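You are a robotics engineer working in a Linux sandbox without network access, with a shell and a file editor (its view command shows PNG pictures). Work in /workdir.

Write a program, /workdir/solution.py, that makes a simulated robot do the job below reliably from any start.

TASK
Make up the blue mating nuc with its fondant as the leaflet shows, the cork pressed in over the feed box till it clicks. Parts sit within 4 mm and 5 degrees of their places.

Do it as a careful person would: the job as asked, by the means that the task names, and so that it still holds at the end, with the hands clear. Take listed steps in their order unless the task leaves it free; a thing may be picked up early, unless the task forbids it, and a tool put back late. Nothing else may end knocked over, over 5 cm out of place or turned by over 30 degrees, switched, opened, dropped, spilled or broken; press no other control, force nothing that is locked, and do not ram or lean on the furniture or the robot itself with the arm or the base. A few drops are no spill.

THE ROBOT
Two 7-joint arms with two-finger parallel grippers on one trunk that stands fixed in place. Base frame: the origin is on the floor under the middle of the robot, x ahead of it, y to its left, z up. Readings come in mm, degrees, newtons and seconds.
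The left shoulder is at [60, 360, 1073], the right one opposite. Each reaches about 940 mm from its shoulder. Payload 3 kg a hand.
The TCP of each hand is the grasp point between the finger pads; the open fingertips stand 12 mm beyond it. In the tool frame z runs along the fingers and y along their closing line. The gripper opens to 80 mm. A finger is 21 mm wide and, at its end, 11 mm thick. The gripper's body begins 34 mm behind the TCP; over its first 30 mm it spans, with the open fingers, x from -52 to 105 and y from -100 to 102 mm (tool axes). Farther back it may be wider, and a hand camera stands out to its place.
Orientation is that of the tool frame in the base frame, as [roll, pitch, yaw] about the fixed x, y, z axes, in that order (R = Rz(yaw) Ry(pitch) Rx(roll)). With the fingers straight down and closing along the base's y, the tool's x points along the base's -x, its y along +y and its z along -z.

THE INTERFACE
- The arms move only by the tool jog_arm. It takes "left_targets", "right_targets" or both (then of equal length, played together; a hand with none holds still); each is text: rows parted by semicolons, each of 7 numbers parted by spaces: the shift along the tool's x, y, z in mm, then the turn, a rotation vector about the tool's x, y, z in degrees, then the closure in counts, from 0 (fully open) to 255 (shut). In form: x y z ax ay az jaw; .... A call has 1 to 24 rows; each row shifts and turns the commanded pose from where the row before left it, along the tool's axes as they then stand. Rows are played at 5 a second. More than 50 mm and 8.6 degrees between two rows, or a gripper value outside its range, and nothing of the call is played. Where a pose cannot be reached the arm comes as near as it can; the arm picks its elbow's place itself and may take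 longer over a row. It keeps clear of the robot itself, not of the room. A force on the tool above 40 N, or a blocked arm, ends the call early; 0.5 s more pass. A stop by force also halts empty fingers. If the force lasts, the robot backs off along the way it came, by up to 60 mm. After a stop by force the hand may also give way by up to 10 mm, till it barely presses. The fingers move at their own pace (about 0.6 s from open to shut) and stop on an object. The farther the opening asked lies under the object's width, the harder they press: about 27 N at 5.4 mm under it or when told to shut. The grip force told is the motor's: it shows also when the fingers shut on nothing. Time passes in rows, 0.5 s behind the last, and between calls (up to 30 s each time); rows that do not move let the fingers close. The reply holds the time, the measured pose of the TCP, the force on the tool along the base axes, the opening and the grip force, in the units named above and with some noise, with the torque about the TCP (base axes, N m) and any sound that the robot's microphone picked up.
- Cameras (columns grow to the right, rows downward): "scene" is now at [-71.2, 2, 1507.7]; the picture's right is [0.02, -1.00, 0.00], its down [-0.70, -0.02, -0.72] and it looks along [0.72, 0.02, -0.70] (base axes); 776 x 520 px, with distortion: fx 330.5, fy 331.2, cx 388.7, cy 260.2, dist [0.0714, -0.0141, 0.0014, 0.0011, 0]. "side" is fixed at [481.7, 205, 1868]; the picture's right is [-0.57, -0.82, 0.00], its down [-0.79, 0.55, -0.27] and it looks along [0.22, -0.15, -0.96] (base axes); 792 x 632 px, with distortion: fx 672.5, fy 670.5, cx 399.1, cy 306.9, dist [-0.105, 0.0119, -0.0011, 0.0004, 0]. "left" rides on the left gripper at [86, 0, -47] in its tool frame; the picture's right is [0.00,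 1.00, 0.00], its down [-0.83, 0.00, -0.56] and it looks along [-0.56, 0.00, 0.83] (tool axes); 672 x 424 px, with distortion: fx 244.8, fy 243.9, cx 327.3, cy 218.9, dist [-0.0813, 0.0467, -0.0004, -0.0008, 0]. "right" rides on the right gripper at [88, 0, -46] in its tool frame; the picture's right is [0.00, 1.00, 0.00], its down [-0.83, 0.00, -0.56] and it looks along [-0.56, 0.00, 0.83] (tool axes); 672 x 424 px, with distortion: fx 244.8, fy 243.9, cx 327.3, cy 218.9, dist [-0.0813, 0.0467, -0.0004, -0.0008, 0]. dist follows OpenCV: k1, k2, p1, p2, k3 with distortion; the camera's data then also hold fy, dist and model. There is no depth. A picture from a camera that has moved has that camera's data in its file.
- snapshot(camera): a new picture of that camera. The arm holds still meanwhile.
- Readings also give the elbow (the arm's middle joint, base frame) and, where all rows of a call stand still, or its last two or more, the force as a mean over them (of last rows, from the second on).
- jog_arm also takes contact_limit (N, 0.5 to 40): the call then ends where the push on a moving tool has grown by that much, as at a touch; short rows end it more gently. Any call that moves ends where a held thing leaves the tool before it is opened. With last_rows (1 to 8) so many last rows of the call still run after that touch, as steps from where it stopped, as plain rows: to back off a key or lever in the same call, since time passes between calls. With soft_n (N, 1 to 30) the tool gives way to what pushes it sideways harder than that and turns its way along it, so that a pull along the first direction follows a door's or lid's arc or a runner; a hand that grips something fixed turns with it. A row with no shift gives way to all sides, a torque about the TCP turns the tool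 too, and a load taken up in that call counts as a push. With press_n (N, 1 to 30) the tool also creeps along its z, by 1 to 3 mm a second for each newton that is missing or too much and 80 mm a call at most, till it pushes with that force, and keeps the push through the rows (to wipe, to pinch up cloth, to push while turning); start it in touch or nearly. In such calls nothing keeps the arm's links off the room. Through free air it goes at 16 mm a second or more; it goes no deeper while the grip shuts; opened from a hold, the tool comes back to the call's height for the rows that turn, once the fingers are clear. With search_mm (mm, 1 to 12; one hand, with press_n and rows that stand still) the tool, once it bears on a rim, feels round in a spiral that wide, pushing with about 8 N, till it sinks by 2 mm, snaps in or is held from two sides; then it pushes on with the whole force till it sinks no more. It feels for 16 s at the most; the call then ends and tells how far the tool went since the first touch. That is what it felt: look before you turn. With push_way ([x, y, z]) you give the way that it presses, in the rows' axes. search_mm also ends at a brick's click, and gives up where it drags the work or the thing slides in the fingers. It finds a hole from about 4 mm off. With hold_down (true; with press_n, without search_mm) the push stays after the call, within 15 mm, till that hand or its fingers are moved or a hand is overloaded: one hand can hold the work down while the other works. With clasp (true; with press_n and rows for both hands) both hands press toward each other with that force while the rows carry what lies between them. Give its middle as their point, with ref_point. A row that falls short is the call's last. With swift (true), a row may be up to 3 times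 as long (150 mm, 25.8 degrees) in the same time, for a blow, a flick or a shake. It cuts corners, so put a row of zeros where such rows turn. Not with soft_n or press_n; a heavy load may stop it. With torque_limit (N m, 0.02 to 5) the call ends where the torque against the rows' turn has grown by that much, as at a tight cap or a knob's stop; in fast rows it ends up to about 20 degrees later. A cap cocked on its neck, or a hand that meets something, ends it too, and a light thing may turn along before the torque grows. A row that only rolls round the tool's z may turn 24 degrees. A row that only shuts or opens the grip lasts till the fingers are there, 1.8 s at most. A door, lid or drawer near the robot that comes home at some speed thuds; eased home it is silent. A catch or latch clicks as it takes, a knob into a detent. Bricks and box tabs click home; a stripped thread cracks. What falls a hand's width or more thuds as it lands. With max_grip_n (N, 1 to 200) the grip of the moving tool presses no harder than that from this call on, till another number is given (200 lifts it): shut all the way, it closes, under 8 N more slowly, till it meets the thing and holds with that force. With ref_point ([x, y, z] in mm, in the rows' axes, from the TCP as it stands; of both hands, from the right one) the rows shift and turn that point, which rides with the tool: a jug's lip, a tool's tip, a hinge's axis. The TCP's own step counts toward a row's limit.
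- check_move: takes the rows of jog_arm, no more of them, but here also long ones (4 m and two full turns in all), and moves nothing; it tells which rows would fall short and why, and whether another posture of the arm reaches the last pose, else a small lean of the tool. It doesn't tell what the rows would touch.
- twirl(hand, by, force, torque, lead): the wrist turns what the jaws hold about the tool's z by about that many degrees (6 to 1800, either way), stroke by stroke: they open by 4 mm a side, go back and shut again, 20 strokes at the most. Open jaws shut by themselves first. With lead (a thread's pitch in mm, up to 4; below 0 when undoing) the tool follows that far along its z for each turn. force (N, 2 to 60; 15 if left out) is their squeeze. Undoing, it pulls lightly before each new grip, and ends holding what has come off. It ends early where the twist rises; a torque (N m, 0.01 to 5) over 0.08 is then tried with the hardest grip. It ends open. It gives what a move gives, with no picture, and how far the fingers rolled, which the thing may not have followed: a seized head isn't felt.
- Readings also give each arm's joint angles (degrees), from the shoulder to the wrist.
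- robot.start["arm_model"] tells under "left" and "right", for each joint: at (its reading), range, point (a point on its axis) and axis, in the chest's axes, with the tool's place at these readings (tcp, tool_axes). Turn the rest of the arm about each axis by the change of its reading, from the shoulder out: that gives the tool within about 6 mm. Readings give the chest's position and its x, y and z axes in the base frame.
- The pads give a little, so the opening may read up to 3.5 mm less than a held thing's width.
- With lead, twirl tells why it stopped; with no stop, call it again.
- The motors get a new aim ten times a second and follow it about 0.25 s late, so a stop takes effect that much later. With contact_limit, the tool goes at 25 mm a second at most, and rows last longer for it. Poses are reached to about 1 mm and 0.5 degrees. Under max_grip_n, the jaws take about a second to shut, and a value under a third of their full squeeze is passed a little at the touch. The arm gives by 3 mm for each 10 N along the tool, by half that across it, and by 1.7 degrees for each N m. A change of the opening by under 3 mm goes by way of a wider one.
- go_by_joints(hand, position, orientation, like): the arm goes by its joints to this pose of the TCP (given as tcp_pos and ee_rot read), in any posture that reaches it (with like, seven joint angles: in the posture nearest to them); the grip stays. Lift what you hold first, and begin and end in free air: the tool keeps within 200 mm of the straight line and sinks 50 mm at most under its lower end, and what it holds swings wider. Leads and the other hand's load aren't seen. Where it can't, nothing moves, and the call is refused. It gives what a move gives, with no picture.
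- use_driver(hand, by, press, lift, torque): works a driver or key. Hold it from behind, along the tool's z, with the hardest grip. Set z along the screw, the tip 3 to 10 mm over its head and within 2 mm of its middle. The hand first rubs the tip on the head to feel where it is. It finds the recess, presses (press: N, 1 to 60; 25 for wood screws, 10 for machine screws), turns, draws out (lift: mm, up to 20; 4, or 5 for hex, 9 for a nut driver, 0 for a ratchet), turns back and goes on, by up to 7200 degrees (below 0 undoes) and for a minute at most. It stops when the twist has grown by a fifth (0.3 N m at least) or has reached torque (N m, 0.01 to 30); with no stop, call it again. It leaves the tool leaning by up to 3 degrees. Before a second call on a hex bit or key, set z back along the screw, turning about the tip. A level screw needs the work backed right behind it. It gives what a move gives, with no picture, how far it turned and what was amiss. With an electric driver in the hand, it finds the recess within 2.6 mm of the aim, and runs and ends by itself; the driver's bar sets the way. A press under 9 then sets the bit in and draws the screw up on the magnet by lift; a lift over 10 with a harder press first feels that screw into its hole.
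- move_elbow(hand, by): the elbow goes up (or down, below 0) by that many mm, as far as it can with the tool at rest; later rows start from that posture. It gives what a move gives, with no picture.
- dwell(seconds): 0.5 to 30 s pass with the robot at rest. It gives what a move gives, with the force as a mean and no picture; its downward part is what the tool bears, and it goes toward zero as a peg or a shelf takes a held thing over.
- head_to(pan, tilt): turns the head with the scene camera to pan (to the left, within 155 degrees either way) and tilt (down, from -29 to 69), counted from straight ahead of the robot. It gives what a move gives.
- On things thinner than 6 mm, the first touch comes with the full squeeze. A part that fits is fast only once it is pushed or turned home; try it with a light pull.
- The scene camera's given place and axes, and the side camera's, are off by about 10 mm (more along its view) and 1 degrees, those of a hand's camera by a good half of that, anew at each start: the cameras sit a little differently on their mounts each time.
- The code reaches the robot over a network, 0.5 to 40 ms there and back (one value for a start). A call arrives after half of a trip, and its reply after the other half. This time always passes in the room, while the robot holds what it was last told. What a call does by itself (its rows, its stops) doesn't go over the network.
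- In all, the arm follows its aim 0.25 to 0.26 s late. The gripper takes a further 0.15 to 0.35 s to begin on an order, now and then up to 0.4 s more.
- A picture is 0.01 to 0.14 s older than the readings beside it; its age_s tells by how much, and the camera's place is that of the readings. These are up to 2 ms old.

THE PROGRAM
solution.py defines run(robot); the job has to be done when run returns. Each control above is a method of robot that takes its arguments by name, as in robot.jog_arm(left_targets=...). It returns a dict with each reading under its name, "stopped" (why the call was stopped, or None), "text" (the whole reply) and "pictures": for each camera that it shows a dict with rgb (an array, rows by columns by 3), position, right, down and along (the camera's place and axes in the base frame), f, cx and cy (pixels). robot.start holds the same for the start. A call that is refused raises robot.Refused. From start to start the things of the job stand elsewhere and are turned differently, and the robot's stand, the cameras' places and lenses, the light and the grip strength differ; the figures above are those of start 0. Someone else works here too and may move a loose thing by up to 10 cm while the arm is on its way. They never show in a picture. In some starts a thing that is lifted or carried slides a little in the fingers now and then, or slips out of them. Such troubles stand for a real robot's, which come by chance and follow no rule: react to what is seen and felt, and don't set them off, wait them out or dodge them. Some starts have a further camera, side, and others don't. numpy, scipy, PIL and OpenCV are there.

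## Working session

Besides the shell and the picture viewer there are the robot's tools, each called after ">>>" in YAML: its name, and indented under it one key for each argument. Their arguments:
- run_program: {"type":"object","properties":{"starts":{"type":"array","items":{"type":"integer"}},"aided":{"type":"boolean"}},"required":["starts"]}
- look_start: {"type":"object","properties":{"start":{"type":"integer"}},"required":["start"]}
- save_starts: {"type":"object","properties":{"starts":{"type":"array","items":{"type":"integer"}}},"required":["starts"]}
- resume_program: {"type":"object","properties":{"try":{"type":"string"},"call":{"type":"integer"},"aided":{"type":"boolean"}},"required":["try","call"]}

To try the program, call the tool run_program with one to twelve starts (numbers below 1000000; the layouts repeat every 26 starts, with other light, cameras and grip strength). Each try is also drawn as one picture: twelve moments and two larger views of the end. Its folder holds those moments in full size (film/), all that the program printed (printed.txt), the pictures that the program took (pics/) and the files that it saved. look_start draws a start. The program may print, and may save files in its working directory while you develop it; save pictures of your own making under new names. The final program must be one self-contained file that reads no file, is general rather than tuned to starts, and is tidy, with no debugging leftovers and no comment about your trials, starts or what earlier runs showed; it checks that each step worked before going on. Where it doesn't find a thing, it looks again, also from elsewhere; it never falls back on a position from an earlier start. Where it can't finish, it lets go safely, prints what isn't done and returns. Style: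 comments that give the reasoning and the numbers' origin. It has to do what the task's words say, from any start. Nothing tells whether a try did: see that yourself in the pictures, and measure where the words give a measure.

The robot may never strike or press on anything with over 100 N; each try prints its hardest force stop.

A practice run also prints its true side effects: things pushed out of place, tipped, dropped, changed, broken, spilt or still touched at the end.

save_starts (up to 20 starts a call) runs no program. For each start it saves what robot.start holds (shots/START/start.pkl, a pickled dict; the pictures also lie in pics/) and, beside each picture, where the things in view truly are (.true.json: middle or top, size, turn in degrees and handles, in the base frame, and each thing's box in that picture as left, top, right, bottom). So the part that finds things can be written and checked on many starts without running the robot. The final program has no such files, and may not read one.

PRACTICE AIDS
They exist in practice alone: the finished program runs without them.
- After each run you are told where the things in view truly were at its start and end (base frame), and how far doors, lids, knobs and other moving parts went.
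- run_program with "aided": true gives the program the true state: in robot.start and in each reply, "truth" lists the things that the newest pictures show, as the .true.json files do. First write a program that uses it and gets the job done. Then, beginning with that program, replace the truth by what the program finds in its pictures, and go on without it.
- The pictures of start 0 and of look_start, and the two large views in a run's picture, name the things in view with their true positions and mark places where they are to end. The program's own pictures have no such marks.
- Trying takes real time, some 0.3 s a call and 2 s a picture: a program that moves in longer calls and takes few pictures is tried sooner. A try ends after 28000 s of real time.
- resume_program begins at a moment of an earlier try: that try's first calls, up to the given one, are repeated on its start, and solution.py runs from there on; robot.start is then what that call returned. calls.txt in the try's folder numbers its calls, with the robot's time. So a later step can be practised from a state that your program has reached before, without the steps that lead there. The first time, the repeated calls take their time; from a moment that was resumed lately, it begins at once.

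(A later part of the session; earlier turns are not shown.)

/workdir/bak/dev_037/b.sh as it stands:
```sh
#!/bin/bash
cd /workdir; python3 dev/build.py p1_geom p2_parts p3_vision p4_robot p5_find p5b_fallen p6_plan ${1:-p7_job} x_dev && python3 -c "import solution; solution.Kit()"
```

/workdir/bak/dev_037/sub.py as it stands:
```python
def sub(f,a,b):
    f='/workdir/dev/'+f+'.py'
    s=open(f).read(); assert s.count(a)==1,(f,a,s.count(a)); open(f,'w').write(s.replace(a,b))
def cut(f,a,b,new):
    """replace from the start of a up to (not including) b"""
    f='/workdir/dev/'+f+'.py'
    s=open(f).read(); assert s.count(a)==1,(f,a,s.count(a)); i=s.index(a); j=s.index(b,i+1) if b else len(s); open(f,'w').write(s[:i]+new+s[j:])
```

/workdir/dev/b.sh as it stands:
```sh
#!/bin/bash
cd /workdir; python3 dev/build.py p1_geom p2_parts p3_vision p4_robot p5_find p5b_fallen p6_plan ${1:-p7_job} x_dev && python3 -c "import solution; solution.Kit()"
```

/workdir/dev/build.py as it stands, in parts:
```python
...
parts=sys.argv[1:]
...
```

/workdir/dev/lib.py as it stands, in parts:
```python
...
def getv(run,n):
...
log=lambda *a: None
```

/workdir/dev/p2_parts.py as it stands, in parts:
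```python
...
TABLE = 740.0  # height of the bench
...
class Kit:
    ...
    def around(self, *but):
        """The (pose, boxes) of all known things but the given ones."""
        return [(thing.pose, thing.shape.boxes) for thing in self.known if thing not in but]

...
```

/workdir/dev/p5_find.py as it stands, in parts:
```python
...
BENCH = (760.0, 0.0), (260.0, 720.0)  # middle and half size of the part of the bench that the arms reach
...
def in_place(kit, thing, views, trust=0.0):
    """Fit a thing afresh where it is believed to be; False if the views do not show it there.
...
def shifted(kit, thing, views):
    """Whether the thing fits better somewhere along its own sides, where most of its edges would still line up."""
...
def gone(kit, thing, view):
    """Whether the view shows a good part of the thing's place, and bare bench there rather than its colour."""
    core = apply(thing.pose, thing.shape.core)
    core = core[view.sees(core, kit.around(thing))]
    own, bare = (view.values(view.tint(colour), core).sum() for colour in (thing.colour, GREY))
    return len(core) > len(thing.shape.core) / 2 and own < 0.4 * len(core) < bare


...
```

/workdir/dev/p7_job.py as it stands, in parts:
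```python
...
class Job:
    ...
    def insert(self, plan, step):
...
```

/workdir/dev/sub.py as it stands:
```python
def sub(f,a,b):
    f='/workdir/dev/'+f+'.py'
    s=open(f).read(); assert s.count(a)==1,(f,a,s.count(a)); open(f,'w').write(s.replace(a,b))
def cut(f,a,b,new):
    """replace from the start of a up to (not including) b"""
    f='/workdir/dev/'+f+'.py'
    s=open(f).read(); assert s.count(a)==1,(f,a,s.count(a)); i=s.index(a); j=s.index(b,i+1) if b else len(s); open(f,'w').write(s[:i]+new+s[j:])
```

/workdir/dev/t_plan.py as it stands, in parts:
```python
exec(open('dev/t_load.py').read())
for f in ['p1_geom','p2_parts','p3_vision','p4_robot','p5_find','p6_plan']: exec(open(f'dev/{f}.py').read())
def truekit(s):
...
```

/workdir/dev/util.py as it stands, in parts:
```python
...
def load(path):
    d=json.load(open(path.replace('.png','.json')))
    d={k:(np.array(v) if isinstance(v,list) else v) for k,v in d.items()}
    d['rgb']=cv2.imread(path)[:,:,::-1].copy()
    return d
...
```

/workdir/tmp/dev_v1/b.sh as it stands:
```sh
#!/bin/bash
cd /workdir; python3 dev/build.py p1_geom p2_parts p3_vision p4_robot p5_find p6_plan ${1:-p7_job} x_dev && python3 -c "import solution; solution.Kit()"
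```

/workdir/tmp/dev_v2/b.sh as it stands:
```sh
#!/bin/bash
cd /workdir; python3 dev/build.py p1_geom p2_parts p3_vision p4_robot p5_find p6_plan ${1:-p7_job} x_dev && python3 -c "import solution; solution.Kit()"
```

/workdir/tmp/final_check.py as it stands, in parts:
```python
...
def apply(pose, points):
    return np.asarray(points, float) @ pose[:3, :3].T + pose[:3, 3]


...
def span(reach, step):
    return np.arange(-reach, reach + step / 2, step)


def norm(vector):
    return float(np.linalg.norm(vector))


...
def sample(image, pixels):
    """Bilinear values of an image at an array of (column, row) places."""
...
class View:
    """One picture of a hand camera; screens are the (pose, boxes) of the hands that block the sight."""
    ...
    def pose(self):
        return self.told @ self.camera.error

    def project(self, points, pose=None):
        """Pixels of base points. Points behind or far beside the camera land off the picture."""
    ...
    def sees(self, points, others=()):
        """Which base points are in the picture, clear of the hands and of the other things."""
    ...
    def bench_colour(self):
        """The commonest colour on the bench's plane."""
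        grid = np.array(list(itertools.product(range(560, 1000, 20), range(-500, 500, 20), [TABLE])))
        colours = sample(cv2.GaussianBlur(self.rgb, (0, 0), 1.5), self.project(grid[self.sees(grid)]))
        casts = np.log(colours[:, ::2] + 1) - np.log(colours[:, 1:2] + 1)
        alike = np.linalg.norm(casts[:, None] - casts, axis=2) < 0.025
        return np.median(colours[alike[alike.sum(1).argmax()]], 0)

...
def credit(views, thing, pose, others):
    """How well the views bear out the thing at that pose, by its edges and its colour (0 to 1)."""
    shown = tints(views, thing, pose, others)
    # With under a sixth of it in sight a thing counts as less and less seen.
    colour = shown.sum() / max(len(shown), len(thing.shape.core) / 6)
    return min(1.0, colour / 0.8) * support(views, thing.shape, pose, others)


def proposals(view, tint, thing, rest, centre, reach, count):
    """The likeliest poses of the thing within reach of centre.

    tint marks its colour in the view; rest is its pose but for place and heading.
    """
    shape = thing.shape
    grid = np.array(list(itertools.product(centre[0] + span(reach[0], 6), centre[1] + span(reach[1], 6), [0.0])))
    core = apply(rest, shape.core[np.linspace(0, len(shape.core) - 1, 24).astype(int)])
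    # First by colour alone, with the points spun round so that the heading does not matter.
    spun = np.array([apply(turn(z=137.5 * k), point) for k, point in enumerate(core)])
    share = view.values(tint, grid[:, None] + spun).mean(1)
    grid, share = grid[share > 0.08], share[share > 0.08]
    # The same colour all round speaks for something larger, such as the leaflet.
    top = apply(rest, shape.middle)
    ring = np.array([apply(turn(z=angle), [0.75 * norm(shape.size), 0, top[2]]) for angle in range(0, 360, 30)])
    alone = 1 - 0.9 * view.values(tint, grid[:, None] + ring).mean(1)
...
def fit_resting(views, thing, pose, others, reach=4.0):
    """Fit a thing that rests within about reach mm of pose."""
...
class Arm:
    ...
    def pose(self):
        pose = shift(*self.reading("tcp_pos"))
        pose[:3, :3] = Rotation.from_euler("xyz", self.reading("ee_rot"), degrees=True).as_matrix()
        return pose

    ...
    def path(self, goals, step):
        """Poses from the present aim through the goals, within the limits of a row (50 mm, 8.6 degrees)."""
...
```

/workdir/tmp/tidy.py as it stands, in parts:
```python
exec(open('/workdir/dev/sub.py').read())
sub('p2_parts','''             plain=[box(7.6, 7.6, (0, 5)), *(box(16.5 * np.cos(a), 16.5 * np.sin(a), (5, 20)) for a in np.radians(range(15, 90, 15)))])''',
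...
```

View /workdir/tmp/a.png

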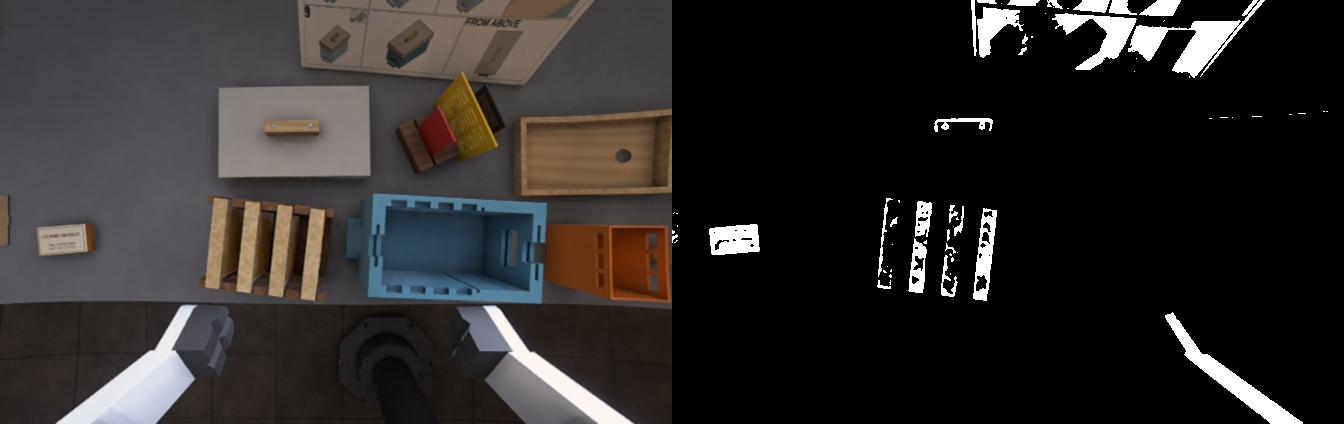

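```bash
cd /workdir && export OMP_NUM_THREADS=1 && cat > dev/t_grey.py <<'E'
exec(open('dev/lib.py').read())
import os
runs=sorted(os.path.basename(os.path.dirname(f)) for f in glob.glob('runs/0[23]*/v001_stock.pkl') if int(f[5:8])>=21)
R=[]
for r in runs:
    V,kit,th=getv(r,1)
    if len(V)!=2: continue
    for k,v in enumerate(V):
        grid=np.array(list(itertools.product(range(560,1000,20),range(-500,500,20),[TABLE])))
        wide=np.array(list(itertools.product(range(500,1100,20),range(-900,901,20),[TABLE])))
        img=cv2.GaussianBlur(v.rgb,(0,0),1.5)
        vis=v.sees(wide); W=wide[vis]
        bare=v.sees(W,[(p,np.array([t.shape.bounds+np.array([[-8],[8]])])) for t in kit.known for p in [t.pose]])
        R.append(dict(run=r,k=k,grey=v.camera.grey,W=W,col=sample(img,v.project(W)),bare=bare,roof=kit.roof.pose is not None,
            top=None if kit.roof.pose is None else np.median(sample(img,v.project(apply(kit.roof.pose,[[x,y,36] for x in(-110,-60,0,60,110) for y in(-55,55)]))),0)))
pickle.dump(R,open('tmp/grey.pkl','wb'));print(len(R))
E
python3 dev/t_grey.py && cat > tmp/g2.py <<'E'
import pickle,numpy as np
np.set_printoptions(precision=3,suppress=True,linewidth=200)
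R=pickle.load(open('tmp/grey.pkl','rb'))
def cast(c): return np.log(c[...,::2]+1)-np.log(c[...,1:2]+1)
def ref(r):
    W=r['W'];m=r['bare']&(W[:,0]>=560)&(W[:,0]<950)&(abs(W[:,1])<480)
    return np.median(r['col'][m],0)
def old(r):
    W=r['W'];c=r['col'][(W[:,0]>=560)&(W[:,0]<1000)&(W[:,1]>=-500)&(W[:,1]<500)]
    k=cast(c);a=np.linalg.norm(k[:,None]-k,axis=2)<0.025
    return np.median(c[a[a.sum(1).argmax()]],0)
def report(f,name,n=8):
    E=np.array([np.r_[cast(f(r))-cast(ref(r)),np.log(f(r)[1]/ref(r)[1])] for r in R])
    print(name,'mean',E.mean(0),'sd',E.std(0),'max',abs(E).max(0))
    for i in np.argsort(-np.linalg.norm(E*[1,1,.15],axis=1))[:n]: print('  ',R[i]['run'],R[i]['k'],E[i],R[i]['roof'])
if __name__=='__main__':
    report(old,'old',14)
    T=np.array([np.r_[cast(r['top'])-cast(ref(r)),np.log(r['top'][1]/ref(r)[1])] for r in R if r['roof'] and r['k']==0]);print('roof',np.percentile(T,[0,5,50,95,100],axis=0))
E
python3 tmp/g2.py
```

```text
176
old mean [-0.001 -0.     0.013] sd [0.006 0.007 0.051] max [0.026 0.027 0.573]
   039_start192 0 [ 0.011 -0.027  0.573] False
   024_start156 0 [ 0.008 -0.016  0.229] True
   024_start154 1 [ 0.026  0.026 -0.   ] True
   034_start154 1 [0.022 0.023 0.   ] True
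   035_start76 1 [0.023 0.017 0.014] True
   037_start179 0 [-0.021  0.017  0.039] True
   037_start180 0 [ 0.011 -0.025  0.01 ] True
   021_start135 1 [ 0.01  -0.024 -0.027] True
   024_start152 1 [0.011 0.019 0.01 ] True
   021_start141 0 [-0.007  0.019  0.011] True
   034_start156 0 [ 0.011 -0.013 -0.066] False
   036_start165 0 [-0.006  0.013  0.07 ] True
   021_start136 1 [ 0.007 -0.016 -0.016] True
   035_start150 0 [-0.015  0.009  0.015] True
roof [[ 0.009 -0.099  0.515]
 [ 0.016 -0.078  0.524]
 [ 0.028 -0.062  0.615]
 [ 0.039 -0.05   0.752]
 [ 0.048 -0.04   0.779]]
```

```bash
cd /workdir && export OMP_NUM_THREADS=1 && cat > tmp/g3.py <<'E'
import sys;sys.path.insert(0,'tmp')
from g2 import *
def make(rc,rv,it=1):
    def f(r,margin=False):
        W=r['W'];c=r['col'][(W[:,0]>=560)&(W[:,0]<1000)&(W[:,1]>=-500)&(W[:,1]<500)]
        L=np.log(c+1);k=np.c_[(L[:,::2]-L[:,1:2])/rc,L[:,1]/rv]
        a=np.linalg.norm(k[:,None]-k,axis=2)<1
        n=a.sum(1);b=n.argmax()
        if margin:
            far=np.linalg.norm(k-k[b],axis=1)>1.6
            return n[far].max()/n[b]
        return np.median(c[a[b]],0)
    return f
for rc,rv in((0.025,0.3),(0.04,0.3),(0.05,0.35),(0.06,0.35),(0.08,0.35),(0.06,0.45)):
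    f=make(rc,rv);report(f,f'{rc} {rv}',3);m=[f(r,True) for r in R];print('   runner-up share',np.percentile(m,[50,90,99,100]))
E
python3 tmp/g3.py
```

```text
0.025 0.3 mean [-0.001  0.001  0.014] sd [0.006 0.006 0.027] max [0.026 0.026 0.095]
   024_start154 1 [0.026 0.026 0.   ] True
   034_start154 1 [0.021 0.024 0.002] True
   035_start76 1 [0.024 0.017 0.016] True
   runner-up share [0.337 0.518 0.798 0.845]
0.04 0.3 mean [-0.     0.     0.007] sd [0.005 0.005 0.026] max [0.026 0.026 0.123]
   024_start154 1 [ 0.026  0.026 -0.001] True
   034_start154 1 [ 0.023  0.023 -0.001] True
   035_start76 1 [0.023 0.016 0.014] True
   runner-up share [0.311 0.44  0.591 0.603]
0.05 0.35 mean [ 0.    -0.001  0.001] sd [0.005 0.006 0.027] max [0.025 0.026 0.149]
   024_start154 1 [ 0.025  0.026 -0.004] True
   034_start154 1 [ 0.023  0.022 -0.004] True
   035_start76 1 [0.023 0.016 0.012] True
   runner-up share [0.304 0.445 0.513 0.563]
0.06 0.35 mean [ 0.    -0.001 -0.002] sd [0.005 0.006 0.026] max [0.024 0.026 0.15 ]
   024_start154 1 [ 0.024  0.026 -0.004] True
   034_start154 1 [ 0.023  0.022 -0.004] True
   035_start76 1 [0.024 0.016 0.011] True
   runner-up share [0.299 0.46  0.529 0.557]
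0.08 0.35 mean [ 0.001 -0.001 -0.004] sd [0.005 0.006 0.027] max [0.025 0.028 0.15 ]
   024_start154 1 [ 0.024  0.028 -0.008] True
   034_start154 1 [ 0.022  0.023 -0.008] True
   035_start76 1 [0.025 0.016 0.009] True
   runner-up share [0.302 0.481 0.568 0.627]
0.06 0.45 mean [ 0.    -0.     0.004] sd [0.005 0.006 0.034] max [0.025 0.029 0.153]
   024_start154 1 [ 0.025  0.029 -0.007] True
   034_start154 1 [ 0.023  0.022 -0.005] True
   035_start76 1 [0.023 0.015 0.011] True
   runner-up share [0.295 0.523 0.824 0.928]
```

```bash
cd /workdir && export OMP_NUM_THREADS=1 && python3 - <<'E'
exec(open('/workdir/dev/sub.py').read())
sub('p3_vision','''        casts = np.log(colours[:, ::2] + 1) - np.log(colours[:, 1:2] + 1)
        alike = np.linalg.norm(casts[:, None] - casts, axis=2) < 0.025
''','''        logs = np.log(colours + 1)
        # Across the bench the light varies by about 5 % in cast and 35 % in brightness; the white roof is twice as bright.
        looks = np.c_[(logs[:, ::2] - logs[:, 1:2]) / 0.05, logs[:, 1] / 0.35]
        alike = np.linalg.norm(looks[:, None] - looks, axis=2) < 1
''')
E
grep -v "^  at " runs/039_start196/log.txt | sed 's/array//g; s/  */ /g' | cut -c1-150 | awk '/STEP fondant/{p++} p==2' | head -60; cat dev/t_plan.py | head -30
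```

```text
STEP fondant block t 303.6
TROUBLE fondant block no hand gets at the fondant block t 303.6
 elbow [ 41. -7. -33. 131. -21. 22. -156.]
 elbow [ 41. -7. -33. 131. -21. 22. -156.]
 found nuc [632. -83.9 -88.5] 0.64
 found roof [846.3 315.6 75.8] 0.68
 found inner cover [ 833.3 -329.7 -94.8] 0.75
 found comb frame [644.4 284.1 83.2] 0.99
 found comb frame [639.2 239. 83.2] 0.96
 found comb frame [633.8 194.6 83.2] 0.66
 found comb frame [631.2 150.6 83.1] 0.78
 found frame stand [636.5 217.1 83.1] 1.26
 found slotted block [821.9 -78.6 67.4] 0.83
 found fondant block [1022.2 -310.7 170.7] 0.64
 found cork [ 643.7 -474.4 10. ] 0.87
 [v27]
TROUBLE fondant block no hand gets at the fondant block t 312.9
 elbow [ 41. -6. -34. 131. -20. 22. -157.]
 elbow [ 41. -6. -34. 131. -20. 22. -157.]
 found nuc [633.9 -83.6 -88. ] 0.67
 found roof [846.8 315.8 75.8] 0.72
 found inner cover [ 832.9 -329.4 -94.7] 0.74
 found comb frame [645. 284.2 83.3] 0.99
 found comb frame [639.6 239.2 83.3] 0.92
 found comb frame [634.2 194.7 83.2] 0.62
 found comb frame [631.6 151. 83. ] 0.69
 found frame stand [636.8 217.2 83.2] 1.27
 found slotted block [822.6 -78.5 67.3] 0.84
 found fondant block [1021.4 -309.9 171. ] 0.62
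 found cork [ 643.8 -474.3 10. ] 0.92
 [v28]
TROUBLE fondant block no hand gets at the fondant block t 322.7
 elbow [ 41. -6. -34. 131. -20. 21. -158.]
 elbow [ 41. -6. -34. 131. -20. 21. -158.]
 found nuc [633.7 -83.8 -88. ] 0.63
 found roof [846.5 315.3 75.8] 0.68
 found inner cover [ 833. -329.6 -94.7] 0.73
 found comb frame [644.9 283.8 83.3] 1.0
 found comb frame [639.3 238.8 83.4] 0.9
 found comb frame [634. 194.4 83.2] 0.62
 found comb frame [631.5 151. 83.1] 0.59
 found frame stand [636.7 216.8 83.2] 1.25
 found slotted block [822.4 -78.8 67.3] 0.84
 found cork [ 643.7 -474.2 10. ] 0.89
 [v29]
 fallen (([ 569.3, -509.6, 784.6]), ([ -1. , -1.1, 100. ])) 0.89
 fallen (([ 569.6, -511.8, 782. ]), ([ -0.6, 1. , 100. ])) 0.66
 fits [0 0 0 0]
 [v30]
 plan right [ 569.9 -512.2 822.3 0.6 0.3 12.5] open 58 price 8.6
 [v31]
 see fondant block [-0. -0.4 0.4] 0.85
 [v32]
 see fondant block [ 0.5 -0.3 0.6] 0.81
 grip 41.6 42 42.0 [-0.3, 0.3, 0.8]
 held [-0.9 -0. -0.4 -0.1 0.5 -0. ] 0.7
 see nuc [ 0.2 0.2 -0.1] 0.85
 [v33]
 down 35.1 [-1.2 -1.4 35.1] [-0.3, 0.2, -3.0] 41.4
 fits [75 50 38 36]
exec(open('dev/t_load.py').read())
for f in ['p1_geom','p2_parts','p3_vision','p4_robot','p5_find','p6_plan']: exec(open(f'dev/{f}.py').read())
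def truekit(s):
    kit=Kit();T=truth(s);used=[]
    for th in kit.things:
        for i,t in enumerate(T):
            if (t['name']=='mating nuc' if th is kit.nuc else th.name in t['name']) and i not in used: th.pose=truepose(t);used.append(i);break
    kit.block.pose=upright(kit.excluder.pose)@shift(0,0,-6)
    if kit.stand.pose is None: kit.stand.pose=shift(*np.mean([f.pose[:3,3] for f in kit.frames],0))@turn(z=heading(kit.frames[0].pose))@shift(z=-24)
    return kit
class Rb: pass
if __name__=='__main__':
  for s in map(int,sys.argv[1:]):
    rb=Rb();rb.start=pickle.load(open(f'shots/{s}/start.pkl','rb'));g=Rig(rb);kit=truekit(s);N=kit.nuc.pose;out=[];t0=time.time()
    seq=[(kit.gate,N@shift(GATE_X,0,8)),(kit.excluder,kit.block.pose@shift(-55,0,6)),(kit.vent,N@shift(VENT_X,0,50)),(kit.excluder,N@shift(EXCLUDER_X,0,12)),(kit.feed_box,N@shift(FEED_X,0,12))]
    seq+=[(f,N@shift(FEED_X,y,16)) for f,y in zip(kit.fondant,(0,-23.5))]+[(f,N@shift(x,0,25)) for f,x in zip(kit.frames,FRAME_XS)]
    seq+=[(kit.cover,N@shift(z=120)),(kit.cork,N@shift(70,0,120)),(kit.roof,N@shift(z=111))]
    for th,seat in seq:
        if os.environ.get('LAST') and th not in (kit.cover,kit.roof): th.pose=seat; continue
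        p=Planner(g.arms,kit,th,upright(th.pose),th.grips).to(seat,60)
        if p:
            c=p.arm.coordinates(upright(th.pose)@p.grip.take)
            out.append('%s %s%d,%d/%.0f'%(th.name.split()[0][:4],p.arm.side[0].upper(),round(c[4]),round(c[3]),p.price)+(str(apply(p.grip.take,[0,0,TIP]).round().astype(int)) if th in (kit.cover,kit.roof) else ''))
        else: out.append(th.name.upper()+'!!!')
        th.pose=seat if th is not kit.fondant[0] else seat@shift(y=23.5)
        if os.environ.get('FIRST') and th is kit.fondant[1]: break
    print(s,'%.0fs'%(time.time()-t0),' '.join(out))
```

```bash
cd /workdir && python3 - <<'E'
import glob,re,collections
far=[];sh=collections.defaultdict(list)
for f in sorted(glob.glob('runs/0[23]*/log.txt')):
    if int(f[5:8])<21: continue
    seen=set()
    for l in open(f):
        m=re.match(r'\s+found (.*?) \[(.*)\] ([\d.]+)',l)
        if m:
            p=list(map(float,m.group(2).split()));w=float(m.group(3))
            if p[0]>925 and w>0.42 and (m.group(1),round(p[0]/20)) not in seen: seen.add((m.group(1),round(p[0]/20)));far.append((f[5:17],m.group(1),p,w))
        m=re.match(r'\s+shifted\? (.*?) \[(.*)\] ([\d.]+) ([\d.]+)',l)
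        if m: sh[m.group(1)].append((f[5:17],[round(float(x)) for x in m.group(2).split()],float(m.group(3)),float(m.group(4))))
for x in far: print(x)
for n,v in sh.items():
    al=[x for x in v if x[3]>x[2]+0.05]
    print(n,len(v),'alarms',len(al)); [print('    ',x) for x in al]
    print('   near:',[x for x in v if x[2]-0.03<x[3]<=x[2]+0.05][:8])
E
```

```text
('024_start144', 'fondant block', [977.5, -301.4, 171.7], 0.55)
('024_start152', 'roof', [949.1, 472.5, 107.2], 0.79)
('037_start178', 'roof', [948.4, 472.8, 107.1], 0.92)
('039_start196', 'fondant block', [1021.1, -310.0, 171.1], 0.58)
comb frame 11 alarms 0
   near: []
```

```bash
cd /workdir && export OMP_NUM_THREADS=1 && grep -n "BENCH\b\|proposals" dev/*.py | cut -c1-170 && python3 - <<'E'
exec(open('dev/lib.py').read())
import json
V,kit,th=getv('039_start192',1)
def view(n,cam):
    f=glob.glob(f'runs/038_start192/pics/{n}_left.json')[0]
    j=json.load(open(f)); j['rgb']=cv2.imread(f[:-4]+'png')[:,:,::-1]
    return View(j,cam,[])
cam=V[0].camera
v=view('004',cam); v.screens=V[0].screens
new=v.bench_colour()
grid=np.array(list(itertools.product(range(560,1000,20),range(-500,500,20),[TABLE])))
c=sample(cv2.GaussianBlur(v.rgb,(0,0),1.5),v.project(grid[v.sees(grid)]));k=np.log(c[:,::2]+1)-np.log(c[:,1:2]+1)
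a=np.linalg.norm(k[:,None]-k,axis=2)<0.025; old=np.median(c[a[a.sum(1).argmax()]],0)
print('old',old,'new',new)
kit.roof.pose=None; kit.frames[0].pose=None
for g in(old,new):
    cam.grey=g
    print([[round(credit([v],f,fit_resting([v],f,f.pose,kit.around(f)),kit.around(f)),2) for f in kit.frames[1:]] for v in [view(n,cam) for n in('267','278','288')]])
E
```

```text
dev/p3_vision.py:273:def proposals(view, tint, thing, rest, centre, reach, count):
dev/p5_find.py:4:BENCH = (760.0, 0.0), (260.0, 720.0)  # middle and half size of the part of the bench that the arms reach
dev/p5_find.py:71:        poses = proposals(view, view.without(view.tint(thing.colour), alike), thing, rest, *BENCH, 7)
old [121.94 114.6  111.31] new [66.64 63.67 64.47]
[[np.float64(0.94), np.float64(0.97), np.float64(0.77)], [np.float64(0.97), np.float64(0.98), np.float64(0.81)], [np.float64(0.87), np.float64(0.99), np.float64(0.71)]]
[[np.float64(0.94), np.float64(0.97), np.float64(0.77)], [np.float64(0.97), np.float64(0.98), np.float64(0.81)], [np.float64(0.87), np.float64(0.99), np.float64(0.71)]]
```

```bash
cd /workdir && export OMP_NUM_THREADS=1 && cat > tmp/fa.py <<'E'
exec(open('dev/lib.py').read())
import json
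V,kit,th=getv('039_start192',1)
def view(n,cam):
    f=glob.glob(f'runs/038_start192/pics/{n}_left.json')[0]
    j=json.load(open(f)); j['rgb']=cv2.imread(f[:-4]+'png')[:,:,::-1]
    return View(j,cam,[])
cam=V[0].camera
kit.roof.pose=None; kit.frames[0].pose=None
print([f.pose[:3,3].round() for f in kit.frames[1:]])
log=print
for g in([121.94,114.6,111.31],[66.64,63.67,64.47]):
    cam.grey=np.array(g,np.float32)
    for n in('267','278','288'):
        v=view(n,cam); f=kit.frames[2]; keep=f.pose
        print(n,in_place(kit,f,[v]),shifted(kit,f,[v])); f.pose=keep
    for n in('270','281','292'):
        v=view(n,cam)
        print(n,[round(float(credit([v],f,f.pose,kit.around(f))),2) for f in kit.frames[1:]])
E
python3 tmp/fa.py; sed -n '225,262p' runs/038_start192/calls.txt | tr '\n' ';'
```

```text
[array([661., 439., 764.]), array([652., 350., 764.]), array([657., 395., 764.])]
  see comb frame [-1.58 -1.64 -0.17] 0.97
267 True False
  see comb frame [-1.71 -1.47 -0.14] 0.98
278 True False
  see comb frame [-1.63 -1.43 -0.2 ] 0.99
288 True False
270 [0.26, 0.32, 0.21]
281 [0.24, 0.34, 0.21]
292 [0.33, 0.37, 0.28]
  see comb frame [-1.58 -1.64 -0.17] 0.97
267 True False
  see comb frame [-1.71 -1.47 -0.14] 0.98
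278 True False
  see comb frame [-1.63 -1.43 -0.2 ] 0.99
288 True False
270 [0.26, 0.32, 0.21]
281 [0.24, 0.34, 0.21]
292 [0.33, 0.37, 0.28]
225 393.3 s snapshot;226 393.4 s snapshot;227 399.2 s jog_arm;228 400.0 s jog_arm;229 400.0 s snapshot;230 405.7 s jog_arm;231 406.4 s jog_arm;232 406.4 s snapshot;233 410.4 s jog_arm;234 411.2 s move_elbow;235 412.0 s move_elbow;236 412.1 s snapshot;237 420.0 s jog_arm;238 420.7 s jog_arm;239 420.7 s snapshot;240 426.4 s jog_arm;241 427.2 s jog_arm;242 427.2 s snapshot;243 428.3 s jog_arm;244 429.1 s move_elbow;245 430.0 s move_elbow;246 430.0 s snapshot;247 437.9 s jog_arm;248 438.7 s jog_arm;249 438.7 s snapshot;250 444.5 s jog_arm;251 445.2 s jog_arm;252 445.3 s snapshot;253 446.4 s jog_arm;254 447.2 s move_elbow;255 448.1 s move_elbow;256 448.1 s snapshot;257 462.8 s jog_arm;258 464.7 s jog_arm;259 464.7 s snapshot;260 468.1 s jog_arm;261 468.1 s snapshot;262 471.5 s jog_arm;
```

```bash
cd /workdir && export OMP_NUM_THREADS=1 && cat >> tmp/fa.py <<'E'
print('middle frame unknown')
kit.frames[3].pose=None
for g in([121.94,114.6,111.31],[66.64,63.67,64.47]):
    cam.grey=np.array(g,np.float32)
    for n in('267','278','288'):
        v=view(n,cam); f=kit.frames[2]; keep=f.pose
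        print(n,in_place(kit,f,[v]),shifted(kit,f,[v]),[o.name for o in kit.known if o.base is None and norm((o.pose-f.pose)[:2,3])<300 and gone(kit,o,v)]); f.pose=keep
E
python3 tmp/fa.py | sed -n '/middle/,$p'; grep -n "def in_place" -A36 dev/p5_find.py
```

```text
middle frame unknown
  see comb frame [-1.58 -1.64 -0.17] 0.97
267 True False []
  see comb frame [-1.71 -1.47 -0.14] 0.98
278 True False []
  see comb frame [-1.63 -1.43 -0.2 ] 0.99
288 True False []
  see comb frame [-1.58 -1.64 -0.17] 0.97
267 True False []
  see comb frame [-1.71 -1.47 -0.14] 0.98
278 True False []
  see comb frame [-1.63 -1.43 -0.2 ] 0.99
288 True False []
78:def in_place(kit, thing, views, trust=0.0):
79-    """Fit a thing afresh where it is believed to be; False if the views do not show it there.
80-
81-    A shift of less than trust mm is put down to the views, and the thing keeps its pose.
82-    """
83-    others = kit.around(thing)
84-    pose = fit_resting(views, thing, thing.pose, others)
85-    worth = credit(views, thing, pose, others)
86-    log("  see", thing.name, six_of(inverse(thing.pose) @ pose)[[0, 1, 5]], round(worth, 2))  # dev
87-    if worth < SEEN - 0.1:
88-        return False
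89-    if norm((pose - thing.pose)[:3, 3]) >= trust:
90-        kit.relocate(thing, pose)
91-    return True
92-
93-
94-def shifted(kit, thing, views):
95-    """Whether the thing fits better somewhere along its own sides, where most of its edges would still line up."""
96-    others = kit.around(thing, thing.holder)
97-    for axis in np.argsort(np.abs(thing.pose[2, :3]))[:2]:  # the two that lie level
98-        pose = sweep(views, thing.shape, thing.pose, thing.pose, {axis: span(110, 2)}, 1.5, others)
99-        if norm((pose - thing.pose)[:3, 3]) > 6:
100-            fits = [fit_resting(views, thing, rough, others) for rough in (thing.pose, pose)]
101-            here, there = (credit(views, thing, fit, others) for fit in fits)
102-            log("  shifted?", thing.name, six_of(inverse(thing.pose) @ pose)[:3], round(here, 2), round(there, 2))  # dev
103-            if there > here + 0.05:
104-                return True
105-    return False
106-
107-
108-def gone(kit, thing, view):
109-    """Whether the view shows a good part of the thing's place, and bare bench there rather than its colour."""
110-    core = apply(thing.pose, thing.shape.core)
111-    core = core[view.sees(core, kit.around(thing))]
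112-    own, bare = (view.values(view.tint(colour), core).sum() for colour in (thing.colour, GREY))
113-    return len(core) > len(thing.shape.core) / 2 and own < 0.4 * len(core) < bare
114-
```

```bash
cd /workdir && python3 - <<'E'
exec(open('/workdir/dev/sub.py').read())
sub('p3_vision','''def proposals(view, tint, thing, rest, centre, reach, count):
    """The likeliest poses of the thing within reach of centre.
''','''def proposals(view, tint, thing, rest, count):
    """The likeliest poses of the thing on the part of the bench that the arms reach.
''')
sub('p3_vision','''    grid = np.array(list(itertools.product(centre[0] + span(reach[0], 6), centre[1] + span(reach[1], 6), [0.0])))
''','''    # No hand gets at a side that is beyond x = 930, and behind that stands the leaflet, whose drawings look like the parts.
    grid = np.array(list(itertools.product(np.arange(500, 930 + shape.size[1] / 2, 6), span(720, 6), [0.0])))
''')
sub('p5_find','''BENCH = (760.0, 0.0), (260.0, 720.0)  # middle and half size of the part of the bench that the arms reach
''','')
sub('p5_find','thing, rest, *BENCH, 7)','thing, rest, 7)')
E
bash dev/b.sh
```

```text
(no output)
```

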